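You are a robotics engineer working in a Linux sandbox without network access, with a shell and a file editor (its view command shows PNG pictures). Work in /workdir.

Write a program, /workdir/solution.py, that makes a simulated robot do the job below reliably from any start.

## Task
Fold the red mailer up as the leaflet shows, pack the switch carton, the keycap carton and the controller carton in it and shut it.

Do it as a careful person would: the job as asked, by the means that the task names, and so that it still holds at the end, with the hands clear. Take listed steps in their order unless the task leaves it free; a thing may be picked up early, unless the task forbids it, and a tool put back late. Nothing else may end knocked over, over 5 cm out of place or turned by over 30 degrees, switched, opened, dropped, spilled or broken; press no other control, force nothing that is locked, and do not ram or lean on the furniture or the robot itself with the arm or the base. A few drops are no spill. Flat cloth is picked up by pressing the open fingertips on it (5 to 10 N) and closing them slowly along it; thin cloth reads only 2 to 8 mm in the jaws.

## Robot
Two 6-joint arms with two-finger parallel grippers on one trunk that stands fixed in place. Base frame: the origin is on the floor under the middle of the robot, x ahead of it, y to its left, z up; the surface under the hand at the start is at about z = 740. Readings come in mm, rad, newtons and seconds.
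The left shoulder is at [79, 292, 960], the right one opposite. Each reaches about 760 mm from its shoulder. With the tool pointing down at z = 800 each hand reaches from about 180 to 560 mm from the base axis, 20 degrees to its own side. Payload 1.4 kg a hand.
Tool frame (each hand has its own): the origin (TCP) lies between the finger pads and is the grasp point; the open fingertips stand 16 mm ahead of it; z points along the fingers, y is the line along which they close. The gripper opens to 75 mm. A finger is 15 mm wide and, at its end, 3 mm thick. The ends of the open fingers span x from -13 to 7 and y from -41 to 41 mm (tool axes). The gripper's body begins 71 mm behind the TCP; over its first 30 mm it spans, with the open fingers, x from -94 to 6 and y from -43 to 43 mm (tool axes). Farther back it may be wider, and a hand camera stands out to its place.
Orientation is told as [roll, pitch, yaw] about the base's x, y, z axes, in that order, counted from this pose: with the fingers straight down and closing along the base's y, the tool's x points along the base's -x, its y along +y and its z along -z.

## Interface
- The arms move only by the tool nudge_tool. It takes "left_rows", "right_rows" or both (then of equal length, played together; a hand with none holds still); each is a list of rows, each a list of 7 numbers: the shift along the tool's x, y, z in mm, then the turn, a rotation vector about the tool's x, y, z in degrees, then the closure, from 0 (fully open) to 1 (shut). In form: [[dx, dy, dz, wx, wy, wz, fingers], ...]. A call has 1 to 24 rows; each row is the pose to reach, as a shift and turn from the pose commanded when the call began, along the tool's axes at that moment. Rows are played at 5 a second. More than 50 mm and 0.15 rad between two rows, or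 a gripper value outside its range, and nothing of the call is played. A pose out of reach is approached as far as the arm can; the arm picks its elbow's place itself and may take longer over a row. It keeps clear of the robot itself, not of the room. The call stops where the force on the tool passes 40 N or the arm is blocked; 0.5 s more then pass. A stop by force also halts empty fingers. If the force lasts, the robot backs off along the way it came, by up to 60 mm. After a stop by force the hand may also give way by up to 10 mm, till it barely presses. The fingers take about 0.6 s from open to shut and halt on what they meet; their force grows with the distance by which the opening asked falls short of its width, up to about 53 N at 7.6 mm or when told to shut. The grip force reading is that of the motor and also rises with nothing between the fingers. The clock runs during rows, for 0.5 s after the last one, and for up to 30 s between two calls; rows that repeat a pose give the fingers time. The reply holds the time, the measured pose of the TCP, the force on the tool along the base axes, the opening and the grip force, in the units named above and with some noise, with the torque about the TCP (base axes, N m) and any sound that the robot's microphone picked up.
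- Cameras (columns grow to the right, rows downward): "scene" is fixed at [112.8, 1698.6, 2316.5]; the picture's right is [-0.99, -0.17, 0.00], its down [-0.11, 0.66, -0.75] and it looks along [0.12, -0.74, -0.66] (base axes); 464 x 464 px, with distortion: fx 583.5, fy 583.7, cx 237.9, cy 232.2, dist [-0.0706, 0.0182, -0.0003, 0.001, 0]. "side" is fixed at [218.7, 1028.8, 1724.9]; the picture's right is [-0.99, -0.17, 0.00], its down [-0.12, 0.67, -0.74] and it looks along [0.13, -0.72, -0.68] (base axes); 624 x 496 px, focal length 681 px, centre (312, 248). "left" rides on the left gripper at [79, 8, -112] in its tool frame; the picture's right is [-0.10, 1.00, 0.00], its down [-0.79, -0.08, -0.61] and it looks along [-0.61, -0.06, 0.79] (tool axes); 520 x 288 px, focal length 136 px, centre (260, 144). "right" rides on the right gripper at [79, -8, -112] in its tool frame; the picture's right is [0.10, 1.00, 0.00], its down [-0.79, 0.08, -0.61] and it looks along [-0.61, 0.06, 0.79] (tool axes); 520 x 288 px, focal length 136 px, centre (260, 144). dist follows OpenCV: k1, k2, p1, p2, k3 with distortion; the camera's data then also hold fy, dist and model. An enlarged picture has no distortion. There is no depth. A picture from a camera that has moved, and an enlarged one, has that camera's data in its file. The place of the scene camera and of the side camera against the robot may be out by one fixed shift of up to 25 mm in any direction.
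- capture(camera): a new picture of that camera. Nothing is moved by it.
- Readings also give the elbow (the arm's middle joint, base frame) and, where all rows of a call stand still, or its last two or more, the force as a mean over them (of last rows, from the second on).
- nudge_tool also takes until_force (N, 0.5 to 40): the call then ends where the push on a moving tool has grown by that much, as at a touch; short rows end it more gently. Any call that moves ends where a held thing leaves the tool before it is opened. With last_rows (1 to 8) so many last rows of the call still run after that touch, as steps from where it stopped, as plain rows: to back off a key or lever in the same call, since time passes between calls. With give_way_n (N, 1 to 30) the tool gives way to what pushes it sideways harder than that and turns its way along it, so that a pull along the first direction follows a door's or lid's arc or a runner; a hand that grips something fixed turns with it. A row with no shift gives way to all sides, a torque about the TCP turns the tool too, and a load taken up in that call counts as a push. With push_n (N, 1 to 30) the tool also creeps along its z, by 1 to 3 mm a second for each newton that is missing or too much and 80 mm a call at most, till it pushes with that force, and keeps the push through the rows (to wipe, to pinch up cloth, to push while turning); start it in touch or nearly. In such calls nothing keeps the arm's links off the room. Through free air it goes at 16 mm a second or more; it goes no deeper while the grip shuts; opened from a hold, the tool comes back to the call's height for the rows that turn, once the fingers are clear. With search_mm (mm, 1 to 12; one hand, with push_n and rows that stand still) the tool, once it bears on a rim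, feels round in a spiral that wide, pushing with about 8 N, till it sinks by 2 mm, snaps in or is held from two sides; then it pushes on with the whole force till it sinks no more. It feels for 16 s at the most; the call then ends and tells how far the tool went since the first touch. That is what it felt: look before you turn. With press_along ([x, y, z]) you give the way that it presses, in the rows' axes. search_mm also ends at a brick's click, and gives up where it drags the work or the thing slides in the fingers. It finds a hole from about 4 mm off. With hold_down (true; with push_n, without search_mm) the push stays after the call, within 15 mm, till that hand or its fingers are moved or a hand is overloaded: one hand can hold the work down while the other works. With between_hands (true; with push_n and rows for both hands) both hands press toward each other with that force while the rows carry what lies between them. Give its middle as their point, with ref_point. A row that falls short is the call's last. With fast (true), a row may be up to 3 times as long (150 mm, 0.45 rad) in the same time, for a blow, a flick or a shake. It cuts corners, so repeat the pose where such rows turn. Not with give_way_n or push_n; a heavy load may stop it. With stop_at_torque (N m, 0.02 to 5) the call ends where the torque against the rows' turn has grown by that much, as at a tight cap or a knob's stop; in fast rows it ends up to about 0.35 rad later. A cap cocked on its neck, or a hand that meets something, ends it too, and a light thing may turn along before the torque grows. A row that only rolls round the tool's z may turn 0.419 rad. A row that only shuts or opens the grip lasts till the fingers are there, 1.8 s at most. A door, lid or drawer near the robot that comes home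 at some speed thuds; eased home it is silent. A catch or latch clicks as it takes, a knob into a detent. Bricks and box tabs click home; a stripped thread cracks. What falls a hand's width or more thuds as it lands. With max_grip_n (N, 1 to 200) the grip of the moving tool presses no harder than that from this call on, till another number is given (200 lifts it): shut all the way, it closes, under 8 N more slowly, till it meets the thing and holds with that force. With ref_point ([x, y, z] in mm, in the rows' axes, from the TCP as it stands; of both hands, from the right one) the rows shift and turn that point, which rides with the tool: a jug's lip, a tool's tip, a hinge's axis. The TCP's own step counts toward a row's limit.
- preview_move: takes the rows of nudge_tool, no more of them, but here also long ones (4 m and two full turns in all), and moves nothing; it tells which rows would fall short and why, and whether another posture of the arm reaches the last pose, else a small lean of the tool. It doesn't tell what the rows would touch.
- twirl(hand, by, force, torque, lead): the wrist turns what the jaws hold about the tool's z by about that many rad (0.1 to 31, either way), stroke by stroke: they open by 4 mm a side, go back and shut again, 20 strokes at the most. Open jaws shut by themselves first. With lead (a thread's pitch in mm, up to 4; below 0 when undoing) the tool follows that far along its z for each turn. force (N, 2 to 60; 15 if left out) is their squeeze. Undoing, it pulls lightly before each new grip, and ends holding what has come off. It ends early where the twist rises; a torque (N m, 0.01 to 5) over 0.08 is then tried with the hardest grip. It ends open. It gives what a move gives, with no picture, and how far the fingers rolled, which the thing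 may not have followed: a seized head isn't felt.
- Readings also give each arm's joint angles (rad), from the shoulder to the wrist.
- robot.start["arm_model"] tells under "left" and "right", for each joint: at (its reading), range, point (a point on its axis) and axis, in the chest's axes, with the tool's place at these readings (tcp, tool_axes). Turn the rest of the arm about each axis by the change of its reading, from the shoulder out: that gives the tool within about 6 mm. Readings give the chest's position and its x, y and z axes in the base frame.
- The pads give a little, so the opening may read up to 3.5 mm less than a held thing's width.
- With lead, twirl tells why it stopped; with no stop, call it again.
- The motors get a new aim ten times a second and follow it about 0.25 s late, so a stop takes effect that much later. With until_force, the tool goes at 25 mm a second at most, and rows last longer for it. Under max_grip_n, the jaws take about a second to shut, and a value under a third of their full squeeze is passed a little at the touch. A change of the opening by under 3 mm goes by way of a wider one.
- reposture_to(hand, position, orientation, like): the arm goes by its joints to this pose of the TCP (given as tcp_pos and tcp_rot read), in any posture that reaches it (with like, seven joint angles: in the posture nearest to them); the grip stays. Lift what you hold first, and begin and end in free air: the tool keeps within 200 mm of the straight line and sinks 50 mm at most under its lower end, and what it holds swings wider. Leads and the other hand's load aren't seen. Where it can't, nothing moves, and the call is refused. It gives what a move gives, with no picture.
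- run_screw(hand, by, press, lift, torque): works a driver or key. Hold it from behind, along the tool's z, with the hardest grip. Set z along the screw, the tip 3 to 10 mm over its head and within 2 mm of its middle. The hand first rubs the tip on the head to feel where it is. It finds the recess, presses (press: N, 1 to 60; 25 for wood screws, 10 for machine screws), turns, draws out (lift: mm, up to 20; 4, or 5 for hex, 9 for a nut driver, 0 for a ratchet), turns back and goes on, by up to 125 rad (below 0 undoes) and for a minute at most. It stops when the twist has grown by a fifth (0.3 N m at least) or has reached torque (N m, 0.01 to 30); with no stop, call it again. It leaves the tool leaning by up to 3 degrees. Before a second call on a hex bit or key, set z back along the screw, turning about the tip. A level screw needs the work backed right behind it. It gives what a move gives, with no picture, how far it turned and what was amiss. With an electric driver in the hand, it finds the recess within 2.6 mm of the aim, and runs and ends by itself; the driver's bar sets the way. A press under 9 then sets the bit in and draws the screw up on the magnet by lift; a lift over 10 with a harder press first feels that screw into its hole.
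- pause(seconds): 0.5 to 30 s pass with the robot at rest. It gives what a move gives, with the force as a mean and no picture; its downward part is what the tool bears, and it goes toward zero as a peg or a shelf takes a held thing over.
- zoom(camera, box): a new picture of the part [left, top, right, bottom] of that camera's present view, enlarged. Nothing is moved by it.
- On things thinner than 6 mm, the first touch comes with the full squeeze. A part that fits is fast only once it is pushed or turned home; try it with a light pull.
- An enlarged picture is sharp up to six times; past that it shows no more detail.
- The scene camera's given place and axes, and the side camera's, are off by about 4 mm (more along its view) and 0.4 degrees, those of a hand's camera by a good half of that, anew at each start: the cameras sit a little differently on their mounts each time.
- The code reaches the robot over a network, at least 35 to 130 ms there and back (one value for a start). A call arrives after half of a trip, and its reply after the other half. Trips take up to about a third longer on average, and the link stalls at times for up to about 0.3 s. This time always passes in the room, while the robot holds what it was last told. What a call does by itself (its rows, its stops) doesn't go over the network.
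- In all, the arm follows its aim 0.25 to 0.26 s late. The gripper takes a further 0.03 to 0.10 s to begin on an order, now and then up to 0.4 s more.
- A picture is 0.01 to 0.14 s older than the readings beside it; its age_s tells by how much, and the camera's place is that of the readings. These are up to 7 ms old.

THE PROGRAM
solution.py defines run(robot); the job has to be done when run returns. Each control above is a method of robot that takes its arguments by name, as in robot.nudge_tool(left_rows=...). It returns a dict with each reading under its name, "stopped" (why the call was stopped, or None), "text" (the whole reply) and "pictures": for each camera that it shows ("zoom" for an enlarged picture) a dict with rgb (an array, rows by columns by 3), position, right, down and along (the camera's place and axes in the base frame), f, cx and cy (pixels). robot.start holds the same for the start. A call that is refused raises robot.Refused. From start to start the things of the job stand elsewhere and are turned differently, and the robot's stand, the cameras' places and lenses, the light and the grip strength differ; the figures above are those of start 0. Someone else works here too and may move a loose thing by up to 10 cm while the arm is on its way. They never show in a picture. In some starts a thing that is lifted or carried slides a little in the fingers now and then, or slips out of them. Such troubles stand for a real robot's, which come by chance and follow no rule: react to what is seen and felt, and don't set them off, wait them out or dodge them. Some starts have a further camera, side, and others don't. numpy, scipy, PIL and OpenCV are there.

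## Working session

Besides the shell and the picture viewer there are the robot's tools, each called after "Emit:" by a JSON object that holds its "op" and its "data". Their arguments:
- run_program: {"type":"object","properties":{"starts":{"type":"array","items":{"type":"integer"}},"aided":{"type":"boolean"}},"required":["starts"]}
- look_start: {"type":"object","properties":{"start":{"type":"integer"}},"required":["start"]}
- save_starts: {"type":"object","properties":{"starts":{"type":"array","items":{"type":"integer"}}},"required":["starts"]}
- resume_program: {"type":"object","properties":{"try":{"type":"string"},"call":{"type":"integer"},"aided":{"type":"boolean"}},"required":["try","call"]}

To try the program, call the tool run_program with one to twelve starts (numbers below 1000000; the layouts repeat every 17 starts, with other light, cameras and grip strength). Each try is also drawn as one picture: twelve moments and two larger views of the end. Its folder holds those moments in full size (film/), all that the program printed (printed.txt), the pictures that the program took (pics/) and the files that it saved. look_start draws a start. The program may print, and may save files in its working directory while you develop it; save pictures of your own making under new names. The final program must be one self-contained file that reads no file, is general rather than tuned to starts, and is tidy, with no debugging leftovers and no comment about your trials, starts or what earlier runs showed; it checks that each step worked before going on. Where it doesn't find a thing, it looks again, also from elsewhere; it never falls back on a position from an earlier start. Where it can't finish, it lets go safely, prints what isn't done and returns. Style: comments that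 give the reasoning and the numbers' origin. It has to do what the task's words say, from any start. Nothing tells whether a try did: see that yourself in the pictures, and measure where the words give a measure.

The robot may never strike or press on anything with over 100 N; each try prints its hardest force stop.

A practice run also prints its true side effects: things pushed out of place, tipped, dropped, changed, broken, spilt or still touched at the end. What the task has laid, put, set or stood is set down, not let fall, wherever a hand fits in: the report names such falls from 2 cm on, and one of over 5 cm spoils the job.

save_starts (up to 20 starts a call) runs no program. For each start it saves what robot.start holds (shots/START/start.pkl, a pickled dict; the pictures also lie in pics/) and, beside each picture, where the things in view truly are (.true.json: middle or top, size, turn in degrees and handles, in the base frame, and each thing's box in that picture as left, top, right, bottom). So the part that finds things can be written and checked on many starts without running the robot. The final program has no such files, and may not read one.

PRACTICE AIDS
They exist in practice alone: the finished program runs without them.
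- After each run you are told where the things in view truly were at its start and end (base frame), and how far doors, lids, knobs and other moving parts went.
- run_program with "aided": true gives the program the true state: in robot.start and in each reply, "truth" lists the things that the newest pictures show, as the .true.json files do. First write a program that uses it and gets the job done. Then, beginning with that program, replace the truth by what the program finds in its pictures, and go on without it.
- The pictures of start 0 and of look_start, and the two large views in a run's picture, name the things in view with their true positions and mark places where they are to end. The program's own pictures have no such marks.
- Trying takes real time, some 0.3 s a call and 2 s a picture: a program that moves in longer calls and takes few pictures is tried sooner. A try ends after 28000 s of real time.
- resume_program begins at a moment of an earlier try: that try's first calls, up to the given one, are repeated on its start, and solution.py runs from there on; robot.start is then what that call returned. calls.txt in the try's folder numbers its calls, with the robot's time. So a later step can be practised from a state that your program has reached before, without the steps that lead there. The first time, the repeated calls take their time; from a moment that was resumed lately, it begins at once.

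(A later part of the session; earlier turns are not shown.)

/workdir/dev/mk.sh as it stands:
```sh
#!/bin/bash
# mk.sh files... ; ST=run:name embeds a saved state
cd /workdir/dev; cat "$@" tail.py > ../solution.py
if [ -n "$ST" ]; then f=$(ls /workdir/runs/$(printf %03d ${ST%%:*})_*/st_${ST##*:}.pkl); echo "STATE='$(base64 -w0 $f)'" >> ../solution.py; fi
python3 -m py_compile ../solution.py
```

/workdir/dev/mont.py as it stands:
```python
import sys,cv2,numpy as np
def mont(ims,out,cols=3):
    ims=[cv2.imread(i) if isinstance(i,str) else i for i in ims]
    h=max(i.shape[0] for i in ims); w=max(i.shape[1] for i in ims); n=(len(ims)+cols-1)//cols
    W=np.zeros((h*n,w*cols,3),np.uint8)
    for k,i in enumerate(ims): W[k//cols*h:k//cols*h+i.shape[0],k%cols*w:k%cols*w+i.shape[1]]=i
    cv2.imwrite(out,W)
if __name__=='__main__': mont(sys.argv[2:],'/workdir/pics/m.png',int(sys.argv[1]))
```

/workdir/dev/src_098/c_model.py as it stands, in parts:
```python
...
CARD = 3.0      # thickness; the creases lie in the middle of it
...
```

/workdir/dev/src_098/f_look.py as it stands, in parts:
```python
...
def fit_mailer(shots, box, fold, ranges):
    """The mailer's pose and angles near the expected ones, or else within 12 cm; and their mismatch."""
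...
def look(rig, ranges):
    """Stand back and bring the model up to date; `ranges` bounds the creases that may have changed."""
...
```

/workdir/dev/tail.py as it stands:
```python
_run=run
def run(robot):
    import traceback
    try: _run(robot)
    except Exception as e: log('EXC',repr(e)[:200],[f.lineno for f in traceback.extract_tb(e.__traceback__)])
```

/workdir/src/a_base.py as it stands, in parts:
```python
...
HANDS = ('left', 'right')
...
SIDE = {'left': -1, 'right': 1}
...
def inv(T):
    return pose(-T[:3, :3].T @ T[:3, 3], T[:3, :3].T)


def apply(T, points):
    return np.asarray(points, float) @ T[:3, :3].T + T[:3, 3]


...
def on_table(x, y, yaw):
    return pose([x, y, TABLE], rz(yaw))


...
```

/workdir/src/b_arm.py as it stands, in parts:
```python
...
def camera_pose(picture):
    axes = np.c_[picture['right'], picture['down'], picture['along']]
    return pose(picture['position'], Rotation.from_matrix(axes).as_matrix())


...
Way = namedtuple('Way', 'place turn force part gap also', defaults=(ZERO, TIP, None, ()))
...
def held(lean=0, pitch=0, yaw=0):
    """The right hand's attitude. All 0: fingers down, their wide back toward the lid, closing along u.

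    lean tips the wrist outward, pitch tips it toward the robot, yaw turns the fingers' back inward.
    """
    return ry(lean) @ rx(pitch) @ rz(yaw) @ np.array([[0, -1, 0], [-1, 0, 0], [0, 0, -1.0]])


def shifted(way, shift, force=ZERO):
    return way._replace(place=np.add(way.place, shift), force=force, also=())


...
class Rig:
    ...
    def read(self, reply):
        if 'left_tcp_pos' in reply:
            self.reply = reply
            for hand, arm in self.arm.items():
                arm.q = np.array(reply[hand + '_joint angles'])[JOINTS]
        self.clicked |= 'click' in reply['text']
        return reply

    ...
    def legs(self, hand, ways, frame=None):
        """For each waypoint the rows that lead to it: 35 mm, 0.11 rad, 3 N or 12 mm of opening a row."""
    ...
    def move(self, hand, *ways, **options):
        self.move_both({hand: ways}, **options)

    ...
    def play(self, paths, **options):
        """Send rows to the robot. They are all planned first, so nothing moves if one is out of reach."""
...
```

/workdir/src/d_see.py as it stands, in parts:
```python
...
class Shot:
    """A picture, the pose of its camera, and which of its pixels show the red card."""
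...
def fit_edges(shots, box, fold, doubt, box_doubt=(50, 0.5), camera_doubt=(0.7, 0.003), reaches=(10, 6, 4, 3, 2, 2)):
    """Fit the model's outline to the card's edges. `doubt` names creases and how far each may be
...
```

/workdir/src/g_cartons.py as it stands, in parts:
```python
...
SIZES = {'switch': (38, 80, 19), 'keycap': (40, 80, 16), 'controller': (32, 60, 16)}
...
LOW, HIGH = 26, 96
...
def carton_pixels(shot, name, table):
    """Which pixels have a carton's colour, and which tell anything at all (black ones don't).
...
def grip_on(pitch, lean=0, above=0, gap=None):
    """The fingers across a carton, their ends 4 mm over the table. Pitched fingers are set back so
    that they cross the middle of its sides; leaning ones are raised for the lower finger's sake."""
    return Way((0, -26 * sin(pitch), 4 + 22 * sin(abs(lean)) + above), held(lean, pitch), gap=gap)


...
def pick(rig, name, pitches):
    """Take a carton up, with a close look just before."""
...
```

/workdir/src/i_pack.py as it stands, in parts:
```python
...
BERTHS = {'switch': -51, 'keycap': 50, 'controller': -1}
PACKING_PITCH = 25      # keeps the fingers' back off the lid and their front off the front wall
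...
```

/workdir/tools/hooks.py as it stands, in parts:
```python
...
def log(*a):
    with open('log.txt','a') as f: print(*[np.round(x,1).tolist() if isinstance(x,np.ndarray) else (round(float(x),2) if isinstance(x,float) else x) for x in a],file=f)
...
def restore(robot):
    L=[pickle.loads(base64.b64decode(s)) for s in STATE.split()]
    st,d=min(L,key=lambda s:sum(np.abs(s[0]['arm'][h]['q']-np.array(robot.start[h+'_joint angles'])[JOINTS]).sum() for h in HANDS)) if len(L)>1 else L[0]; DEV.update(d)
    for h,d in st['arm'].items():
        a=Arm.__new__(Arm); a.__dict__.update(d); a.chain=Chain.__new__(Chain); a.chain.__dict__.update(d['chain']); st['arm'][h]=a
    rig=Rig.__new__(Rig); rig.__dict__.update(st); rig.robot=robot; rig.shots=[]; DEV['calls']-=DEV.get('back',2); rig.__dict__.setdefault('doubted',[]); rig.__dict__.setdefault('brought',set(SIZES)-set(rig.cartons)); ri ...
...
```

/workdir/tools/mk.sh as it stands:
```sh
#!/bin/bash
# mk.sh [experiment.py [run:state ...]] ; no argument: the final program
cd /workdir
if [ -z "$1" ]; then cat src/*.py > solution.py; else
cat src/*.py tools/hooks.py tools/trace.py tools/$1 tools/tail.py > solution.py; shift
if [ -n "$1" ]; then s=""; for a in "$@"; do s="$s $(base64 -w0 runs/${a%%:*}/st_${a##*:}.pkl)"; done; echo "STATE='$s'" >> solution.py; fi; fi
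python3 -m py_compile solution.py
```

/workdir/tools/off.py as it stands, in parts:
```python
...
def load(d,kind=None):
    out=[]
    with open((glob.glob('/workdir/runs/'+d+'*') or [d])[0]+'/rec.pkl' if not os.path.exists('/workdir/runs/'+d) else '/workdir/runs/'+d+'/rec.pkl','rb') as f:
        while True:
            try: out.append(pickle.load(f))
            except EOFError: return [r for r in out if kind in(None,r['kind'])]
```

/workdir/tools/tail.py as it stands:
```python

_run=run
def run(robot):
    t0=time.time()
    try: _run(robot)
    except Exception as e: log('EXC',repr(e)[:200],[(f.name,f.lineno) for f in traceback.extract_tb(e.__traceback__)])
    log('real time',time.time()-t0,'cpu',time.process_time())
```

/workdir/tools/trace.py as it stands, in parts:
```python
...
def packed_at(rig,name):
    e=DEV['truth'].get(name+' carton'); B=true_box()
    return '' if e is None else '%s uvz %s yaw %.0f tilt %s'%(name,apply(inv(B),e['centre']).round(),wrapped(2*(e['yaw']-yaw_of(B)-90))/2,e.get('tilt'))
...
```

```bash
cd /workdir; cat src/a_base.py src/c_model.py src/j_lid.py; cat tools/ed.py tools/lg.sh
```

```text
"""Fold the red mailer, pack the three cartons in it and shut it.

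The mailer is a roll-end tray with a hinged lid. The program keeps a model of it (its place on the
table and the angle of every crease), fits that model to the pictures of the two hand cameras before
and after each step, and repeats a step whose result it does not see. The arms are soft, so every
waypoint names the force that the finger is to exert there and the command is laid beyond the
waypoint by as much as the joints give under that force.

Units are mm, N and N mm; angles are degrees, except joint angles and rotation vectors (rad).
"""
from collections import namedtuple
from contextlib import suppress
from copy import copy
from functools import partial
from itertools import product

import cv2
import numpy as np
from scipy.optimize import least_squares
from scipy.spatial.transform import Rotation

HANDS = ('left', 'right')
OTHER = {'left': 'right', 'right': 'left'}
SIDE = {'left': -1, 'right': 1}
TABLE = 740.0
ZERO = np.zeros(3)


class Trouble(Exception):
    """A move or a step did not go as planned."""


class Slipped(Trouble):
    """The robot stopped because something left the fingers."""


# ---------------------------------------------------------------------------------------- geometry

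def sin(degrees):
    return np.sin(np.radians(degrees))


def cos(degrees):
    return np.cos(np.radians(degrees))


def unit(v):
    return np.asarray(v, float) / np.linalg.norm(v)


def rotation(vector):
    return cv2.Rodrigues(np.asarray(vector, float))[0]


def rotation_vector(R):
    return Rotation.from_matrix(R).as_rotvec()


def rx(degrees):
    return rotation([np.radians(degrees), 0, 0])


def ry(degrees):
    return rotation([0, np.radians(degrees), 0])


def rz(degrees):
    return rotation([0, 0, np.radians(degrees)])


def pose(place=ZERO, R=np.eye(3)):
    T = np.eye(4)
    T[:3, :3], T[:3, 3] = R, place
    return T


def inv(T):
    return pose(-T[:3, :3].T @ T[:3, 3], T[:3, :3].T)


def apply(T, points):
    return np.asarray(points, float) @ T[:3, :3].T + T[:3, 3]


def about(point, R):
    """The turn R about an axis through a point."""
    return pose(point - R @ point, R)


def twist(x):
    return pose(x[:3], rotation(x[3:]))


def difference(A, B):
    """Shift and rotation vector that lead from pose B to pose A."""
    return np.r_[A[:3, 3] - B[:3, 3], rotation_vector(A[:3, :3] @ B[:3, :3].T)]


def blend(A, B, share):
    step = share * difference(B, A)
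    return pose(A[:3, 3] + step[:3], rotation(step[3:]) @ A[:3, :3])


def on_table(x, y, yaw):
    return pose([x, y, TABLE], rz(yaw))


def yaw_of(T):
    return np.degrees(np.arctan2(T[1, 0], T[0, 0]))


def wrapped(degrees):
    return (degrees + 180) % 360 - 180


def near(A, B, shift, turn):
    """Whether two poses on the table differ by less than a shift and a turn."""
    return np.linalg.norm((A - B)[:2, 3]) < shift and abs(wrapped(yaw_of(A) - yaw_of(B))) < turn


# -------------------------------------------------------------------------------------- the mailer
# The mailer's frame: origin on the table under the middle of the base, u to the right, v toward
# the lid, z up. The outlines are those of the flat blank, measured in pictures of it.

CARD = 3.0      # thickness; the creases lie in the middle of it
# A panel hangs on its parent by a crease through `at`, square to the direction `out`.
Panel = namedtuple('Panel', 'parent at out outline')


def panels():
    def symmetric(half):
        return half + [(-u, v) for u, v in half[::-1]]

    def flipped(points, along_u, along_v=1):
        return [(u * along_u, v * along_v) for u, v in points][::along_u * along_v]

    table = {
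        'base': (None, None, None, symmetric([(93, -51.5), (93, 51.5)])),
        'front': ('base', (0, -51.5), (0, -1),
                  symmetric([(0, -98.6), (5.6, -100), (9.6, -104), (11, -109.4), (90, -109.4), (90, -51.5)])),
        'back': ('base', (0, 51.5), (0, 1), symmetric([(90, 51.5), (90, 110)])),
        'lid': ('back', (0, 110), (0, 1), symmetric([(82.3, 110), (82.3, 209.6)])),
        'tuck': ('lid', (0, 209.6), (0, 1),
                 symmetric([(77.3, 209.6), (77.3, 240), (75.6, 248.3), (70.8, 255.3), (63.8, 259.9), (55.5, 261.6)]))}
    outer = [(93, -51.5), (99, -53), (151.3, -53), (151.3, 53), (99, 53), (93, 51.5)]
    top = [(151.3, -48.9), (158.1, -48.7), (158.1, 48.7), (151.3, 48.9)]
    inner = [(158.1, -48.7), (214, -45.5), (214, 45.5), (158.1, 48.7)]
    ear = [(90, 55), (133, 55), (137.4, 59.3), (137.4, 91.7), (112.8, 105.9), (90, 107.4)]
    wing = [(82.3, 113.4), (90.4, 114.2), (97.5, 117.3), (104.9, 122.4), (115, 132.1), (123, 142.5), (131, 155),
            (131, 186), (82.3, 203.2)]
    for hand, s in SIDE.items():
        for name, parent, u, outline in (('outer', 'base', 93, flipped(outer, s)),
                                         ('top', hand + ' outer', 151.3, flipped(top, s)),
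                                         ('inner', hand + ' top', 158.1, flipped(inner, s)),
                                         ('front ear', 'front', 90, flipped(ear, s, -1)),
                                         ('back ear', 'back', 90, flipped(ear, s)),
                                         ('wing', 'lid', 82.3, flipped(wing, s))):
            table[f'{hand} {name}'] = (parent, (u * s, 0), (s, 0), outline)
    return {name: Panel(*entry[:3], np.array([(u, v, 0.0) for u, v in entry[3]])) for name, entry in table.items()}


PANELS = panels()


def crease(name):
    """A point of a crease and its axis, in the flat blank."""
    panel = PANELS[name]
    return np.array([*panel.at, CARD / 2]), np.array([panel.out[1], -panel.out[0], 0.0])


def panel_poses(fold):
    """For each panel, what takes its points from the flat blank to the folded mailer."""
    poses = {'base': np.eye(4)}
    for name, panel in list(PANELS.items())[1:]:
        point, axis = crease(name)
        poses[name] = poses[panel.parent] @ about(point, rotation(axis * np.radians(fold.get(name, 0))))
    return poses


def carried_by(name):
    return [name] + [moved for child, panel in PANELS.items() if panel.parent == name for moved in carried_by(child)]


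def rim_points(spacing=4):
    """Points along all outlines: the number of their panel, their place and the outward direction."""
    points = []
    for index, panel in enumerate(PANELS.values()):
        for a, b in zip(panel.outline, np.roll(panel.outline, -1, 0)):
            count = int(np.linalg.norm(b - a) / spacing)
            points += [(index, a + (b - a) * (i + 0.5) / count, np.cross(unit(b - a), [0, 0, 1])) for i in range(count)]
    return map(np.array, zip(*points))


RIM_PANEL, RIM, RIM_OUT = rim_points()
RIM_MOVED_BY = {name: np.isin(np.array(list(PANELS))[RIM_PANEL], carried_by(name)) for name in PANELS}


def place_rim(poses, points):
    T = np.array(list(poses))[RIM_PANEL]
    return np.einsum('nij,nj->ni', T[:, :3, :3], points) + T[:, :3, 3]


# -------------------------------------------------------------------------------- shutting the lid
# `ajar` is the lid's angle over the tray. Tuck and wings spring back to about 50 degrees, so each of
# them has to be held while it goes in: the wings first, as they meet the walls first.

BESIDE_WING = Way((200, 10, 160), held(35, 0, 60), gap=45)
BESIDE_TUCK = Way((200, 20, 190), held(40, 0, 60), gap=45)
WALL_TOP = (90, -20, 62)        # a firm place on a finished side wall


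def ajar_of(rig):
    return 180 - rig.fold['back'] - rig.fold.get('lid', 0)


def on_wing(fold, wing, down=0, slant=40, **rest):
    panel = panel_poses({**fold, 'right wing': wing})['right wing']
    return pinching(panel, (119, 170, CARD / 2), slant, force=(0, 0, -down), **rest)


def fold_tuck(rig):
    """Take the tuck from its side and turn it square, while the left hand steadies the lid by its wing."""
    start, wing = rig.fold.get('tuck', 0), rig.fold.get('left wing', 0)

    def bent(tuck, share):
        # The lid is drawn back to 98 degrees meanwhile, so that its own crease does not take a set.
        return {**rig.fold, 'tuck': tuck, 'lid': rig.fold.get('lid', 0) - share * (98 - ajar_of(rig))}

    def on_tuck(tuck, share, **rest):
        # Toward the end the wrist stays a little high, which keeps it off its limit.
        return pinching(panel_poses(bent(tuck, share))['tuck'], (57, 234, CARD / 2), 15, lean=90 + 4 * (tuck / 93) ** 2,
                        force=(0, share, 0), **rest)

    rig.move_both({'right': [BESIDE_TUCK, *[on_tuck(start, 0, out=out) for out in (75, 35, 0)]],
                   'left': [BESIDE_WING, *[on_wing(rig.fold, wing, out=out) for out in (55, 25, 0)]]})
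    rig.grip(HANDS, 0, 40)
    for steps in (np.linspace((start, 0), (93, 1), 7)[1:], [(93, 1)] * 10, ((72, 0.5), (52, 0))):
        rig.move_both({'right': [on_tuck(*step) for step in steps],
                       'left': [on_wing(bent(*step), wing, 3) for step in steps]}, in_step=True)
    rig.move_both({'right': [on_tuck(52, 0, out=out, gap=22) for out in (0, 35, 75)],
                   'left': [on_wing(rig.fold, wing, out=out, gap=22) for out in (0, 25, 55)]}, max_grip_n=200)
    rig.fold['tuck'] = 50


def on_lid(ajar, force, above=0, pitch=0, gap=60):
    """The farther one of the open fingers on the lid."""
    place = on_panel({'back': 90, 'lid': 90 - ajar}, 'lid', (5, 178.6, 0)) + [0, 0, above]
    return Way(place, rx(pitch) @ held(40, 0, 90), rx(-ajar) @ [0, 0, -force], (4, -gap / 2, 16), gap)


def lead_wings_in(rig):
    """Take both wings by their tips, turn them square and draw the lid down till the side walls hold them.

    The walls catch the wings at 62 degrees. The left hand then takes the lid over: it lays its fingers
    across the tuck's crease and presses the lid on to 40 degrees, where the wings' friction keeps it.
    """
    start, leaning = ajar_of(rig), rig.fold['back']
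    wings = {hand: rig.fold.get(f'{hand} wing', 0) for hand in HANDS}

    def carried(ajar, wing=91, down=0, **rest):
        # Below 64 degrees the hands cannot turn with the lid, as their cameras would meet the table.
        back = np.interp(ajar, [start - 20, start], [90, leaning])
        return on_wing({'back': back, 'lid': 180 - ajar - back}, wing, down, 40 + max(0, 64 - ajar), **rest)

    def on_ridge(ajar, force=0, above=0):
        return Way(on_panel({'back': 90, 'lid': 90 - ajar}, 'tuck', (40, 209.6, CARD / 2)) + [0, 0, 3 + above],
                   rz(40) @ held(0, 70), (0, -0.2 * force, -force), (6, 0, -8))

    let_go = [carried(49, out=out, gap=14) for out in (0, 18, 36)] + [Way((135, -55, 135), rz(20) @ held(0, 55), gap=0)]
    rig.move_both({hand: [BESIDE_WING, *[carried(start, wing, out=out) for out in (55, 25, 0)]]
                   for hand, wing in wings.items()})
    rig.grip(HANDS, 0, 35)
    rig.move_both({hand: [carried(*step, 2) for step in np.linspace((start, wings[hand]), (max(start, 82), 91), 6)[1:]]
                   for hand in HANDS}, in_step=True)
    rig.mirror(*[carried(ajar, down=3) for ajar in (80, 74, 69, 64)])
    rig.grip(HANDS, 0, 12, 2)
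    rig.mirror(*[carried(ajar, down=4) for ajar in (59, 54, 50, 50)])
    # The wings now turn in the pinch, against its friction. What is left of the way is made up for
    # by the arms' stiffness, 0.8 N a millimetre.
    rig.move_both({hand: [carried(49, down=4 + np.clip(-0.8 * rig.lag(hand)[2], 0, 5))] * 2 for hand in HANDS})
    rig.move('left', *let_go, shifted(on_ridge(56), (70, -5, 45)), on_ridge(56, 0, 30), on_ridge(56, 0, 10),
             on_ridge(55, 1), on_ridge(53, 4))
    rig.move('right', *let_go, max_grip_n=200)
    rig.move('left', *[on_ridge(ajar, 4) for ajar in (49, 45, 41, 40)])
    rig.wait(SETTLE)
    rig.move('left', on_ridge(40), on_ridge(42, 0, 15), on_ridge(42, 0, 40), shifted(on_ridge(42), (90, 10, 60)))
    rig.fold.update({'back': 90, 'lid': 46, 'left wing': 88, 'right wing': 88})


def squeezing(ajar, tuck, moment, above=0):
    """The open fingers astride the tuck's crease. Closing them folds the tuck under the lid; together
    they put `moment` on the lid's own crease."""
    on_tuck, on_lid = np.interp(tuck, [55, 118], [40, 33]), np.interp(tuck, [50, 110], [25, 31])
    poses, edge = panel_poses({'back': 90, 'lid': 90 - ajar, 'tuck': tuck}), PANELS['tuck'].at[1]
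    far, near = apply(poses['lid'], (5, edge - on_lid, 0)), apply(poses['tuck'], (5, edge + on_tuck, 0))
    span, depth = far - near, edge - PANELS['lid'].at[1]
    tuck_force = 163 * np.clip((tuck - 52) / 41, 0, 1) / on_tuck
    lid_force = max(0, moment - tuck_force * (on_tuck + depth * cos(tuck))) / (depth - on_lid)
    turn = rx(np.degrees(np.arctan2(span[2], span[1]))) @ held(np.interp(tuck / 2 - ajar, [-30, 10], [58, 40]), 0, 90)
    force = -tuck_force * rx(tuck - ajar)[:, 2] - lid_force * rx(-ajar)[:, 2]
    return Way((far + near) / 2 + [0, 0, above], turn, force, (4, 0, 16), np.linalg.norm(span))


def lead_tuck_in(rig):
    """Fold the tuck under, lower it behind the front wall and press the lid down."""
    def stroke(*ways):
        # The squeezed lid counts as a held thing, and a finger that leaves it for a moment stops both
        # hands and takes their force away. Nothing is lost by that: they bear on again and go on.
        for _ in range(3):
            with suppress(Slipped):
                return rig.move('left', *ways)
            rig.move('right', holding[-1])
        raise Trouble('the lid keeps leaving the fingers')

    start, tuck, wall = ajar_of(rig), rig.fold['tuck'], (WALL_TOP, held(25, 12))
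    holding = land(*wall, 20)
    rig.move_both({'left': [shifted(squeezing(start, tuck, 0), (110, -20, 60)), squeezing(start, tuck, 0, 35)],
                   'right': [Way((140, -25, 115), wall[1]), *holding]})
    rig.move('left', squeezing(start, tuck, 0, 10), squeezing(start, tuck, 0, 2))
    # From 100 degrees on, the tuck's edge passes inside the front wall; it does so with the lid at 29.
    # The card's forces are not known well enough for that, so each stroke makes up for the last one's lag.
    lag = ZERO
    for step in (*np.linspace((start, tuck, 60), (43, 112, 140), 6)[1:], (43, 112, 140), (37, 112, 170),
                 (32, 112, 200), (27, 112, 220), (22, 110, 230), (21, 108, 230)):
        way = squeezing(*step)
        stroke(way._replace(place=way.place + lag))
        lag = np.clip(rig.lag('left'), (-5, -25, -6), (5, 25, 8))
    stroke(on_lid(21, 4, pitch=20, gap=48), on_lid(19, 4, pitch=5), on_lid(10, 5, pitch=3), on_lid(0, 6), on_lid(-2, 7))
    rig.wait(SETTLE)
    rig.move('left', *[on_lid(0, 0, above) for above in (0, 15, 40)])
    rig.move('right', *unpin(*wall))
    for hand in HANDS:
        rig.resync(hand)
    rig.fold.update(back=90, lid=90, tuck=88)


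def press_lid(rig):
    """Press the lid home with the shut fingers. It goes with about 4 N."""
    def at(force, above=0):
        return on_lid(0, force, above, gap=0)

    rig.move('left', shifted(at(0), (110, -10, 70)), at(0, 45), at(0, 20), at(0, 8), at(4), at(10), at(10))
    rig.wait(SETTLE)
    rig.move('left', at(4), at(0), at(0, 15), at(0, 45))
    rig.fold.update(back=90, lid=90)


def sub(f,*pairs):
    f='/workdir/src/'+f if not f.startswith('/') else f
    s=open(f).read()
    for a,b in zip(pairs[::2],pairs[1::2]):
        assert s.count(a)==1,(f,a,s.count(a)); s=s.replace(a,b)
    open(f,'w').write(s)
def block(f,start,end,new):
    f='/workdir/src/'+f if not f.startswith('/') else f
    s=open(f).read(); i=s.index(start); j=s.index(end,i) if end else len(s)
    open(f,'w').write(s[:i]+new+s[j:])
#!/bin/bash
# lg.sh run [from-step]
D=/workdir/runs/$1; [ -d $D ] || D="$D*"; for d in $D; do echo "#### $(basename $d)"; awk -v s="${2:-0}" 's==0||f{print} $0~"= st "s" "{f=1}' $d/log.txt | grep -v "^park\|^shift_mailer  c\|real time\|^withdraw\|^put_back\|!! call [0-9]* stopped" | sed 's/ the commanded pose is now the measured one//; s/None \[//; s/Trouble(//; s/ (the readings are from.*//; s/the force on the tool passed its limit at//; s/ err [-0-9. ]*|//; s/ [lr][ti]=[0-9/?-]*//g; s/ t[0-9]* / /' | awk '/^   = st/{printf " [st%s]",$3; next} /^look/{sub(/^look +/,""); printf " > %s",$0; next} /heard/{printf " <%s %s>",$3,$5; next} {printf "\n%s",$0}' | tr -d "']" | cut -c1-${W:-200}; echo; done
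```

```bash
cd /workdir/tools; cat > t22.py <<'EOF'
# gather tray looks
import sys,glob,pickle,json,re; sys.path.insert(0,'/workdir')
exec(''.join(open(f).read() for f in sorted(glob.glob('/workdir/src/*.py'))))
from multiprocessing import Pool
from PIL import Image
def recs(d):
    with open(d+'/rec.pkl','rb') as f:
        while True:
            try: yield pickle.load(f)
            except EOFError: return
def one(d):
    R=[r for r in recs(d) if r['kind']=='shot' and r['tag']=='look']; out=[]
    for a,b in zip(R,R[1:]):
        if a['hand']=='left' and b['call']==a['call']+1 and a['fold'].get('left inner',0)>70 and a['fold'].get('tuck',0)<60 and a['fold'].get('lid',0)<30 and a['fold'].get('left wing',0)<30 and a['camera'][2,3]>960:
            shots=[Shot(r['pic'],r['camera']) for r in(a,b)]
            w,box,fold=fit_mailer(shots,a['box'],a['fold'],{})
            T=b['truth']; m=T['red mailer']; B=on_table(*m['centre'][:2],m['yaw'])
            at={n:apply(inv(B),T[n+' carton']['centre']) for n in SIZES}
            out.append(dict(id=d.split('/')[-1]+':%d'%a['call'],pics=[(r['pic'],r['camera']) for r in(a,b)],box=box,at=at,inside={n:abs(p[0])<84 and abs(p[1])<50 for n,p in at.items()}))
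    return out
def plain(x):
    d,n,inside,xy=x; pics=[]
    fold={'front':85,'back':88,**{f'{h} {k}':90 for h in HANDS for k in('outer','top','inner','front ear','back ear')}}
    box=on_table(*xy)
    for i,h in enumerate(HANDS):
        p=json.load(open(f'{d}/pics/{n+i}_{h}.json')); p['rgb']=np.array(Image.open(f'{d}/pics/{n+i}_{h}.png').convert('RGB')); pics.append((p,camera_pose(p)))
    shots=[Shot(*p) for p in pics]
    f=fit_edges(shots,box,fold,{'lid':8,'back':3,'tuck':8},(10,.05),(3,.06),(16,16,10,10,6,4,3,2,2)); print(d,f.points,f.scatter,f.fold['lid'])
    return [dict(id=d.split('/')[-1]+':p%d'%n,pics=[(p[0],c) for p,c in zip(pics,f.cameras)],box=f.box,inside=dict(zip(SIZES,inside)))]
if __name__=='__main__':
    D=[d for r in('098','099','102') for d in sorted(glob.glob('/workdir/runs/%s_*'%r))]
    with Pool(4) as P: L=sum(P.map(one,D),[])
    L+=plain(('/workdir/runs/104_start317',312,(1,1,0),(430,2,-89)))+plain(('/workdir/runs/104_start317',292,(1,1,0),(430,2,-89)))
    pickle.dump(L,open('/workdir/dev/trays.pkl','wb')); print(len(L))
EOF
nproc; time python3 t22.py
```

```text
2
/workdir/runs/104_start317 678 0.24880967621897382 2.371439774748665
/workdir/runs/104_start317 679 0.26788681250600854 2.4267467532986715
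171
real	0m32.563s
user	0m49.264s
sys	0m7.983s
```

```bash
cd /workdir/tools; cat > t23.py <<'EOF'
import sys,glob,pickle
exec(''.join(open(f).read() for f in sorted(glob.glob('/workdir/src/*.py'))))
L=pickle.load(open('/workdir/dev/trays.pkl','rb'))
def old(shots,box,name):
    width, length, height = SIZES[name]
    u, v = np.meshgrid(np.arange(-84, 85, 2.0), np.arange(-48, 49, 2.0))
    points = apply(box, np.dstack([u, v, np.full_like(u, CARD + height)]))
    beside = apply(box, np.dstack([u + 130 * np.sign(u), v, 0 * u]))
    seen = False
    for shot in shots:
        bare = shot.at(shot.background, beside) > 0.9
        if bare.sum() > 100:
            table = np.log(np.median(shot.at(shot.rgb, beside)[bare], 0) + 3)
            seen = seen | (shot.at(carton_pixels(shot, name, table)[0], points) > 0.5)
    seen = cv2.morphologyEx(np.atleast_2d(seen).astype('u1'), cv2.MORPH_OPEN, np.ones((5, 5), 'u1'))
    return 4 * seen.sum()/width/length, seen, [s.at(s.rgb,points) for s in shots]
S={(n,i):[] for n in SIZES for i in(0,1)}; ims=[]
for e in L:
    shots=[Shot(*p) for p in e['pics']]
    for n in SIZES:
        a,m,v=old(shots,e['box'],n); S[n,int(e['inside'][n])].append((round(float(a),2),e['id']))
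        if n=='controller' and (a>.15 and not e['inside'][n] or e['inside'][n] and a<.62): ims.append(np.hstack(v+[np.dstack([m*255]*3)]))
for k,v in S.items(): v.sort(); print(k,len(v),v[:4] if k[1] else v[-8:])
while len(ims)%2: ims.append(0*ims[0])
ims=ims[:8]+ims[-8:]
cv2.imwrite('/workdir/pics/m.png',cv2.resize(np.vstack([np.hstack(ims[i:i+2]) for i in range(0,len(ims),2)])[...,::-1].astype('u1'),None,fx=2.5,fy=2.5,interpolation=0))
EOF
python3 t23.py
```

```text
('switch', 0) 36 [(0.0, '102_start190:233'), (0.0, '102_start191:233'), (0.0, '102_start194:253'), (0.0, '102_start197:246'), (0.0, '102_start199:230'), (0.0, '102_start200:223'), (0.0, '102_start202:231'), (0.0, '102_start203:221')]
('switch', 1) 135 [(0.9, '102_start203:251'), (0.92, '102_start203:264'), (0.94, '102_start203:273'), (0.97, '099_start173:246')]
('keycap', 0) 70 [(0.0, '102_start199:230'), (0.0, '102_start199:247'), (0.0, '102_start200:223'), (0.0, '102_start200:240'), (0.0, '102_start202:231'), (0.0, '102_start202:248'), (0.0, '102_start203:221'), (0.0, '102_start203:238')]
('keycap', 1) 101 [(0.62, '099_start175:266'), (0.64, '099_start175:275'), (0.65, '098_start146:273'), (0.65, '102_start194:305')]
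('controller', 0) 105 [(0.34, '099_start176:258'), (0.35, '098_start140:292'), (0.35, '102_start194:283'), (0.36, '104_start317:p292'), (0.37, '102_start190:259'), (0.37, '104_start317:p312'), (0.39, '099_start177:275'), (0.4, '099_start170:276')]
('controller', 1) 66 [(0.76, '102_start203:264'), (0.79, '102_start203:273'), (0.93, '098_start146:273'), (0.93, '102_start199:273')]
```

View /workdir/pics/m.png

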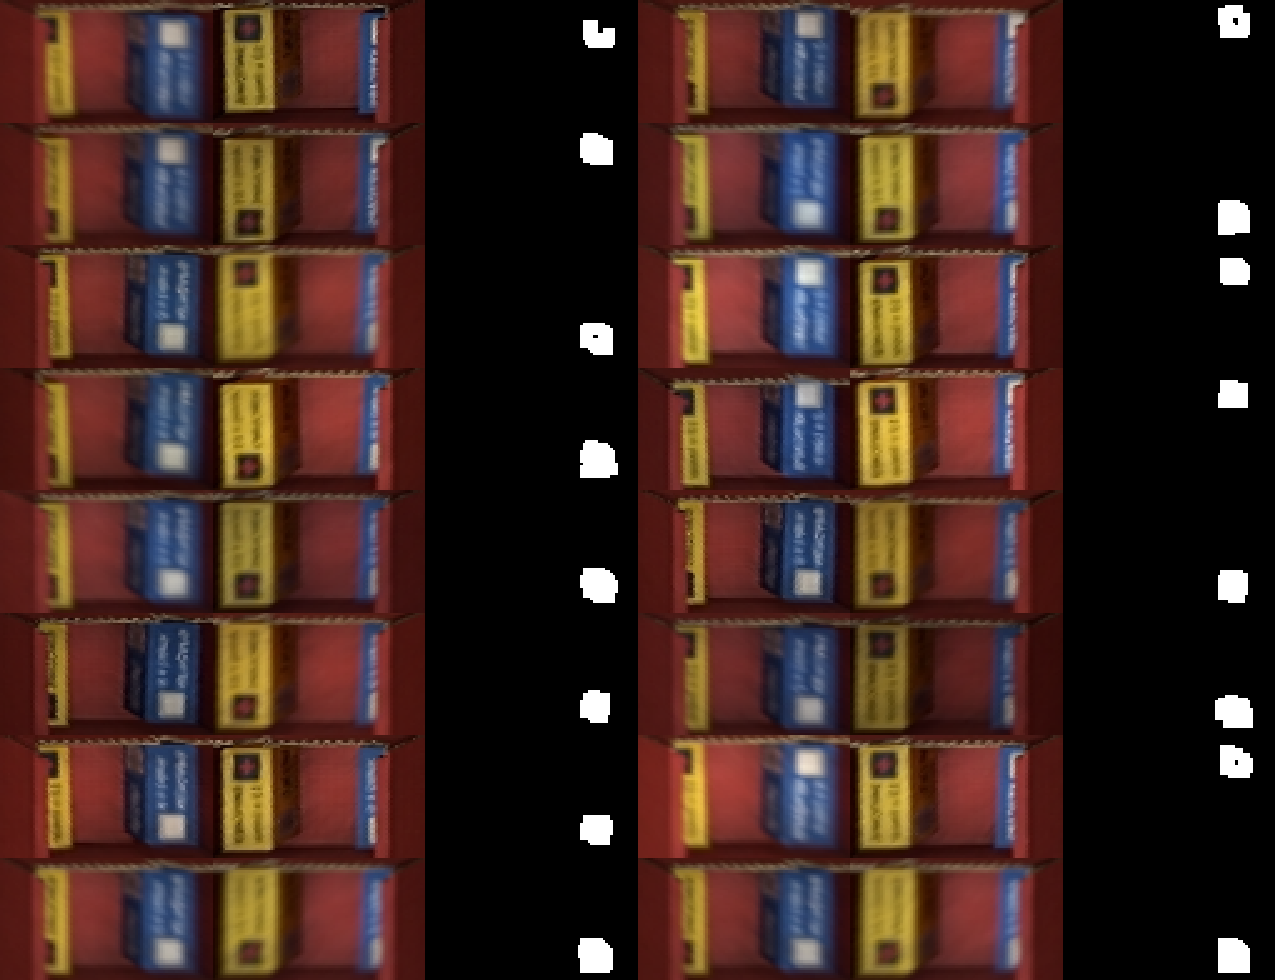

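```bash
cd /workdir; grep "= st 1[0-4]" runs/102_start200/log.txt runs/102_start199/log.txt runs/102_start190/log.txt; cat > tools/x10.py <<'EOF'

def drop_at(rig,name,u):
    hand = pick(rig, name, [PACKING_PITCH]).hand
    berth = BERTHS[name] * SIDE[hand]; lean = -12 * round(berth / 50)
    def over(u, above, v=5, lean=lean): return shifted(grip_on(PACKING_PITCH, lean, above), (u, v, 0))
    rig.move(hand, over(180, LOW, -20, 0))
    rows=sum(rig.legs(hand,[over(150, HIGH, -20, 0), over(berth, HIGH, -10), over(berth, 70), over(berth, 70)]),[])
    rows=[r._replace(gap=60) if i>=u else r for i,r in enumerate(rows)]
    rig.play({hand:rows},max_grip_n=200); rig.carrying=None; del rig.cartons[name]
    rig.move(hand,over(berth, 95, -25), over(150, 95, -25, 0))
    look(rig,{}); log('DROP',u,len(rows),packed_at(rig,name))
def run(robot):
    rig=restore(robot)
    for name,k in zip(BERTHS,(5,4,4)): drop_at(rig,name,k)
EOF
tools/mk.sh x10.py 102_start200:11
```

```text
runs/102_start200/log.txt:   = st 10 call 205
runs/102_start200/log.txt:   = st 11 call 228
runs/102_start200/log.txt:   = st 12 call 239
runs/102_start200/log.txt:   = st 13 call 252
runs/102_start200/log.txt:   = st 14 call 265
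runs/102_start199/log.txt:   = st 10 call 212
runs/102_start199/log.txt:   = st 11 call 235
runs/102_start199/log.txt:   = st 12 call 246
runs/102_start199/log.txt:   = st 13 call 259
runs/102_start199/log.txt:   = st 14 call 272
runs/102_start190/log.txt:   = st 10 call 204
runs/102_start190/log.txt:   = st 11 call 227
runs/102_start190/log.txt:   = st 12 call 245
runs/102_start190/log.txt:   = st 13 call 258
runs/102_start190/log.txt:   = st 14 call 271
```

Emit:
{"op": "resume_program", "data": {"try": "102_start200", "call": 228, "aided": true}}

```text
start 200: the program ran to its end; ended at 505 s after 33 calls; force stops 0; side effects: order switches was dropped, not set down; order keycaps was dropped, not set down; order controller was dropped, not set down; switch carton was let fall 8 cm into its place; keycap carton was let fall 8 cm into its place; controller carton was let fall 7 cm into its place; picture: runs/105_start200/film.png
truly, at the start (base frame, mm): red mailer middle [303.0, 30.0, 741.0], turned -76.0 degrees; switch carton middle [605.0, 250.0, 749.0], turned 71.0 degrees; red mailer inside top [307.0, 31.0, 743.0], turned -76.0 degrees; keycap carton middle [465.0, -274.0, 748.0], turned 127.0 degrees; controller carton middle [263.0, -231.0, 748.0], turned -102.0 degrees; red mailer right inner wall middle [349.0, -150.0, 741.0], turned to -0.0 degrees (shut 90.0, open 0.0); red mailer left outer wall middle [273.0, 149.0, 741.0], turned to -0.0 degrees (shut 90.0, open 0.0); red mailer left back ear middle [352.0, 159.0, 741.0], turned to 0.0 degrees (shut 90.0, open 0.0); red mailer right wall top middle [341.0, -120.0, 741.0], turned to -0.0 degrees (shut 90.0, open 0.0); red mailer left wall top middle [265.0, 180.0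, 741.0], turned to -0.0 degrees (shut 90.0, open 0.0); red mailer back wall middle [381.0, 50.0, 741.0], turned to -0.0 degrees (shut 90.0, open 0.0); red mailer right outer wall middle [333.0, -89.0, 741.0], turned to -0.0 degrees (shut 90.0, open 0.0); red mailer left front ear middle [199.0, 120.0, 741.0], turned to -0.0 degrees (shut 90.0, open 0.0); red mailer left inner wall middle [257.0, 211.0, 741.0], turned to -0.0 degrees (shut 90.0, open 0.0); red mailer front wall middle [225.0, 11.0, 741.0], turned to 0.0 degrees (shut 90.0, open 0.0); red mailer left lid wing middle [432.0, 169.0, 741.0], turned to 0.0 degrees (shut 90.0, open 0.0)
truly, at the end (base frame, mm): red mailer middle [435.0, 6.0, 741.0], turned -90.0 degrees; switch carton middle [420.0, 133.0, 749.0], turned 0.0 degrees; red mailer inside top [439.0, 6.0, 743.0], turned -90.0 degrees; keycap carton middle [418.0, -112.0, 748.0], turned -179.0 degrees; controller carton middle [420.0, -115.0, 764.0], turned -180.0 degrees; red mailer left lid wing middle [489.0, 109.0, 850.0], turned to -0.8 degrees (shut 90.0, open 0.0); red mailer right lid wing middle [490.0, -97.0, 850.0], turned to 0.1 degrees (shut 90.0, open 0.0); red mailer left wall top middle [434.0, 96.0, 800.0], turned to 86.7 degrees (shut 90.0, open 0.0); red mailer right wall top middle [436.0, -85.0, 800.0], turned to 84.8 degrees (shut 90.0, open 0.0); red mailer left outer wall middle [434.0, 99.0, 771.0], turned to 89.5 degrees (shut 90.0, open 0.0); red mailer left front ear middle [402.0, 96.0, 771.0], turned to 89.4 degrees (shut 90.0, open 0.0); red mailer right outer wall middle [436.0, -88.0, 771.0], turned to 89.5 degrees (shut 90.0, open 0.0); red mailer right front ear middle [403.0, -85.0, 771.0], turned to 89.4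 degrees (shut 90.0, open 0.0); red mailer left inner wall middle [434.0, 92.0, 772.0], turned to 92.6 degrees (shut 90.0, open 0.0); red mailer right inner wall middle [436.0, -81.0, 772.0], turned to 94.5 degrees (shut 90.0, open 0.0); red mailer left back ear middle [464.0, 96.0, 769.0], turned to 89.4 degrees (shut 90.0, open 0.0)
truly, parts that move: red mailer right inner wall turns from 90 (shut) to 0 (open) degrees: -0 at the start, -0 to 111.1 on the way, 94.5 at the end; red mailer left outer wall turns from 90 (shut) to 0 (open) degrees: -0 at the start, -0.1 to 90.4 on the way, 89.5 at the end; red mailer left back ear turns from 90 (shut) to 0 (open) degrees: 0 at the start, -6.7 to 141.7 on the way, 89.4 at the end; red mailer right wall top turns from 90 (shut) to 0 (open) degrees: -0 at the start, -0.2 to 89.4 on the way, 84.8 at the end; red mailer left wall top turns from 90 (shut) to 0 (open) degrees: -0 at the start, -0.2 to 90.7 on the way, 86.7 at the end; red mailer back wall turns from 90 (shut) to 0 (open) degrees: -0 at the start, -0 to 89.6 on the way, 89.1 at the end; red mailer right outer wall turns from 90 (shut) to 0 (open) degrees: -0 at the start, -0 to 90.4 on the way, 89.5 at the end; red mailer left front ear turns from 90 (shut) to 0 (open) degrees: -0 at the start, -9.5 to 150.3 on the way, 89.4 at the end
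```

```bash
cd /workdir; cat > tools/x10.py <<'EOF'

def drop_at(rig,name,k):
    hand = pick(rig, name, [PACKING_PITCH]).hand
    berth = BERTHS[name] * SIDE[hand]; lean = -12 * round(berth / 50)
    def over(u, above, v=5, lean=lean): return shifted(grip_on(PACKING_PITCH, lean, above), (u, v, 0))
    rig.move(hand, over(180, LOW, -20, 0))
    rows=sum(rig.legs(hand,[over(150, HIGH, -20, 0), over(berth, HIGH, -10), over(berth, 70), over(berth, 70)]),[])
    rows=[r._replace(gap=rig.width(hand)+8) if i>=k else r for i,r in enumerate(rows)]
    rig.play({hand:rows},max_grip_n=200); rig.carrying=None; del rig.cartons[name]
    rig.move(hand,over(berth, 95, -25), Way((0,-50,110),held(0,0),gap=75),Way((0,-50,110),held(0,0),gap=75)); rig.shot(hand)
    rig.move(hand, over(150, 95, -25, 0))
    look(rig,{}); log('DROP',k,len(rows),packed_at(rig,name))
def run(robot):
    rig=restore(robot)
    for name,k in zip(BERTHS,KS): drop_at(rig,name,k)
KS=(6,6,7)
EOF
tools/mk.sh x10.py 102_start200:11
```

```text
(no output)
```

Emit:
{"op": "resume_program", "data": {"try": "102_start200", "call": 228, "aided": true}}

```text
start 200: the program ran to its end; ended at 511 s after 39 calls; force stops 0; side effects: order switches was dropped, not set down; order keycaps was dropped, not set down; order controller was dropped, not set down; switch carton was let fall 8 cm into its place; keycap carton was let fall 10 cm into its place; controller carton was let fall 7 cm into its place; picture: runs/106_start200/film.png
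truly, at the start (base frame, mm): red mailer middle [303.0, 30.0, 741.0], turned -76.0 degrees; switch carton middle [605.0, 250.0, 749.0], turned 71.0 degrees; red mailer inside top [307.0, 31.0, 743.0], turned -76.0 degrees; keycap carton middle [465.0, -274.0, 748.0], turned 127.0 degrees; controller carton middle [263.0, -231.0, 748.0], turned -102.0 degrees; red mailer right inner wall middle [349.0, -150.0, 741.0], turned to -0.0 degrees (shut 90.0, open 0.0); red mailer left outer wall middle [273.0, 149.0, 741.0], turned to -0.0 degrees (shut 90.0, open 0.0); red mailer left back ear middle [352.0, 159.0, 741.0], turned to 0.0 degrees (shut 90.0, open 0.0); red mailer right wall top middle [341.0, -120.0, 741.0], turned to -0.0 degrees (shut 90.0, open 0.0); red mailer left wall top middle [265.0, 180.0, 741.0], turned to -0.0 degrees (shut 90.0, open 0.0); red mailer back wall middle [381.0, 50.0, 741.0], turned to -0.0 degrees (shut 90.0, open 0.0); red mailer right outer wall middle [333.0, -89.0, 741.0], turned to -0.0 degrees (shut 90.0, open 0.0); red mailer left front ear middle [199.0, 120.0, 741.0], turned to -0.0 degrees (shut 90.0, open 0.0); red mailer left inner wall middle [257.0, 211.0, 741.0], turned to -0.0 degrees (shut 90.0, open 0.0); red mailer front wall middle [225.0, 11.0, 741.0], turned to 0.0 degrees (shut 90.0, open 0.0); red mailer left lid wing middle [432.0, 169.0, 741.0], turned to 0.0 degrees (shut 90.0, open 0.0)
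truly, at the end (base frame, mm): red mailer middle [435.0, 5.0, 741.0], turned -89.0 degrees; switch carton middle [424.0, 59.0, 752.0], turned 1.0 degrees; red mailer inside top [439.0, 5.0, 743.0], turned -89.0 degrees; keycap carton middle [425.0, -43.0, 751.0], turned -179.0 degrees; controller carton middle [423.0, -25.0, 767.0], turned -179.0 degrees; red mailer right lid wing middle [490.0, -97.0, 850.0], turned to 0.1 degrees (shut 90.0, open 0.0); red mailer left lid wing middle [488.0, 109.0, 850.0], turned to -0.8 degrees (shut 90.0, open 0.0); red mailer right wall top middle [436.0, -85.0, 800.0], turned to 84.8 degrees (shut 90.0, open 0.0); red mailer left wall top middle [434.0, 96.0, 800.0], turned to 86.7 degrees (shut 90.0, open 0.0); red mailer right outer wall middle [436.0, -88.0, 771.0], turned to 89.5 degrees (shut 90.0, open 0.0); red mailer left outer wall middle [434.0, 99.0, 771.0], turned to 89.5 degrees (shut 90.0, open 0.0); red mailer right front ear middle [403.0, -85.0, 771.0], turned to 89.4 degrees (shut 90.0, open 0.0); red mailer left front ear middle [402.0, 95.0, 771.0], turned to 89.4 degrees (shut 90.0, open 0.0); red mailer right inner wall middle [436.0, -81.0, 772.0], turned to 94.5 degrees (shut 90.0, open 0.0); red mailer left inner wall middle [434.0, 92.0, 772.0], turned to 92.6 degrees (shut 90.0, open 0.0); red mailer tuck flap middle [492.0, 6.0, 925.0], turned to -0.9 degrees (shut 90.0, open 0.0)
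truly, parts that move: red mailer right inner wall turns from 90 (shut) to 0 (open) degrees: -0 at the start, -0 to 94.5 on the way, 94.5 at the end; red mailer left outer wall turns from 90 (shut) to 0 (open) degrees: -0 at the start, -0 to 89.5 on the way, 89.5 at the end; red mailer left back ear turns from 90 (shut) to 0 (open) degrees: 0 at the start, 0 to 0 on the way, 0 at the end; red mailer right wall top turns from 90 (shut) to 0 (open) degrees: -0 at the start, -0 to 84.8 on the way, 84.8 at the end; red mailer left wall top turns from 90 (shut) to 0 (open) degrees: -0 at the start, -0 to 86.7 on the way, 86.7 at the end; red mailer back wall turns from 90 (shut) to 0 (open) degrees: -0 at the start, -0 to 89.1 on the way, 89.1 at the end; red mailer right outer wall turns from 90 (shut) to 0 (open) degrees: -0 at the start, -0 to 89.5 on the way, 89.5 at the end; red mailer left front ear turns from 90 (shut) to 0 (open) degrees: -0 at the start, -0 to 89.4 on the way, 89.4 at the end
```

```bash
cd /workdir; grep "DROP\|EXC\|!!" runs/106*/log.txt; sed -i 's/^KS=.*/KS=(7,7,6)/' tools/x10.py; tools/mk.sh x10.py 102_start200:11
```

```text
DROP 6 8 switch uvz [-54. -10.  12.] yaw 0 tilt 0
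DROP 6 8 keycap uvz [ 48. -11.  11.] yaw 0 tilt 0
DROP 7 10 controller uvz [ 30. -13.  27.] yaw 0 tilt 0
```

Emit:
{"op": "resume_program", "data": {"try": "102_start200", "call": 228, "aided": true}}

```text
start 200: the program ran to its end; ended at 512 s after 39 calls; force stops 0; side effects: order switches was dropped, not set down; order keycaps was dropped, not set down; order controller was dropped, not set down; switch carton was let fall 8 cm into its place; keycap carton was let fall 8 cm into its place; controller carton was let fall 6 cm into its place; picture: runs/107_start200/film.png
truly, at the start (base frame, mm): red mailer middle [303.0, 30.0, 741.0], turned -76.0 degrees; switch carton middle [605.0, 250.0, 749.0], turned 71.0 degrees; red mailer inside top [307.0, 31.0, 743.0], turned -76.0 degrees; keycap carton middle [465.0, -274.0, 748.0], turned 127.0 degrees; controller carton middle [263.0, -231.0, 748.0], turned -102.0 degrees; red mailer right inner wall middle [349.0, -150.0, 741.0], turned to -0.0 degrees (shut 90.0, open 0.0); red mailer left outer wall middle [273.0, 149.0, 741.0], turned to -0.0 degrees (shut 90.0, open 0.0); red mailer left back ear middle [352.0, 159.0, 741.0], turned to 0.0 degrees (shut 90.0, open 0.0); red mailer right wall top middle [341.0, -120.0, 741.0], turned to -0.0 degrees (shut 90.0, open 0.0); red mailer left wall top middle [265.0, 180.0, 741.0], turned to -0.0 degrees (shut 90.0, open 0.0); red mailer back wall middle [381.0, 50.0, 741.0], turned to -0.0 degrees (shut 90.0, open 0.0); red mailer right outer wall middle [333.0, -89.0, 741.0], turned to -0.0 degrees (shut 90.0, open 0.0); red mailer left front ear middle [199.0, 120.0, 741.0], turned to -0.0 degrees (shut 90.0, open 0.0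); red mailer left inner wall middle [257.0, 211.0, 741.0], turned to -0.0 degrees (shut 90.0, open 0.0); red mailer front wall middle [225.0, 11.0, 741.0], turned to 0.0 degrees (shut 90.0, open 0.0); red mailer left lid wing middle [432.0, 169.0, 741.0], turned to 0.0 degrees (shut 90.0, open 0.0)
truly, at the end (base frame, mm): red mailer middle [435.0, 6.0, 741.0], turned -90.0 degrees; switch carton middle [436.0, 56.0, 752.0], turned -3.0 degrees; red mailer inside top [439.0, 6.0, 743.0], turned -90.0 degrees; keycap carton middle [438.0, -46.0, 751.0], turned -179.0 degrees; controller carton middle [419.0, -54.0, 775.0], turned -180.0 degrees; red mailer left lid wing middle [489.0, 109.0, 850.0], turned to -0.8 degrees (shut 90.0, open 0.0); red mailer right lid wing middle [490.0, -97.0, 850.0], turned to 0.1 degrees (shut 90.0, open 0.0); red mailer left wall top middle [434.0, 96.0, 800.0], turned to 86.7 degrees (shut 90.0, open 0.0); red mailer right wall top middle [436.0, -85.0, 800.0], turned to 84.8 degrees (shut 90.0, open 0.0); red mailer left outer wall middle [434.0, 99.0, 771.0], turned to 89.5 degrees (shut 90.0, open 0.0); red mailer left front ear middle [402.0, 96.0, 771.0], turned to 89.4 degrees (shut 90.0, open 0.0); red mailer right outer wall middle [436.0, -88.0, 771.0], turned to 89.5 degrees (shut 90.0, open 0.0); red mailer right front ear middle [403.0, -85.0, 771.0], turned to 89.4 degrees (shut 90.0, open 0.0); red mailer left inner wall middle [434.0, 92.0, 772.0], turned to 92.6 degrees (shut 90.0, open 0.0); red mailer right inner wall middle [436.0, -81.0, 772.0], turned to 94.5 degrees (shut 90.0, open 0.0); red mailer tuck flap middle [493.0, 6.0, 925.0], turned to -0.9 degrees (shut 90.0, open 0.0)
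truly, parts that move: red mailer right inner wall turns from 90 (shut) to 0 (open) degrees: -0 at the start, -0 to 94.5 on the way, 94.5 at the end; red mailer left outer wall turns from 90 (shut) to 0 (open) degrees: -0 at the start, -0 to 89.5 on the way, 89.5 at the end; red mailer left back ear turns from 90 (shut) to 0 (open) degrees: 0 at the start, 0 to 0 on the way, 0 at the end; red mailer right wall top turns from 90 (shut) to 0 (open) degrees: -0 at the start, -0 to 84.8 on the way, 84.8 at the end; red mailer left wall top turns from 90 (shut) to 0 (open) degrees: -0 at the start, -0 to 86.7 on the way, 86.7 at the end; red mailer back wall turns from 90 (shut) to 0 (open) degrees: -0 at the start, -0 to 89.1 on the way, 89.1 at the end; red mailer right outer wall turns from 90 (shut) to 0 (open) degrees: -0 at the start, -0 to 89.5 on the way, 89.5 at the end; red mailer left front ear turns from 90 (shut) to 0 (open) degrees: -0 at the start, -0 to 89.4 on the way, 89.4 at the end
```

```bash
cd /workdir; grep "DROP\|EXC\|!!" runs/107*/log.txt; python3 dev/mont.py 3 $(ls runs/106*/pics/*.png | tail -3) $(ls runs/107*/pics/*.png | tail -3)
```

```text
DROP 7 8 switch uvz [-50.   1.  12.] yaw -3 tilt 0
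DROP 7 8 keycap uvz [52.  3. 11.] yaw 1 tilt 0
DROP 6 10 controller uvz [ 60. -16.  35.] yaw 0 tilt 90
```

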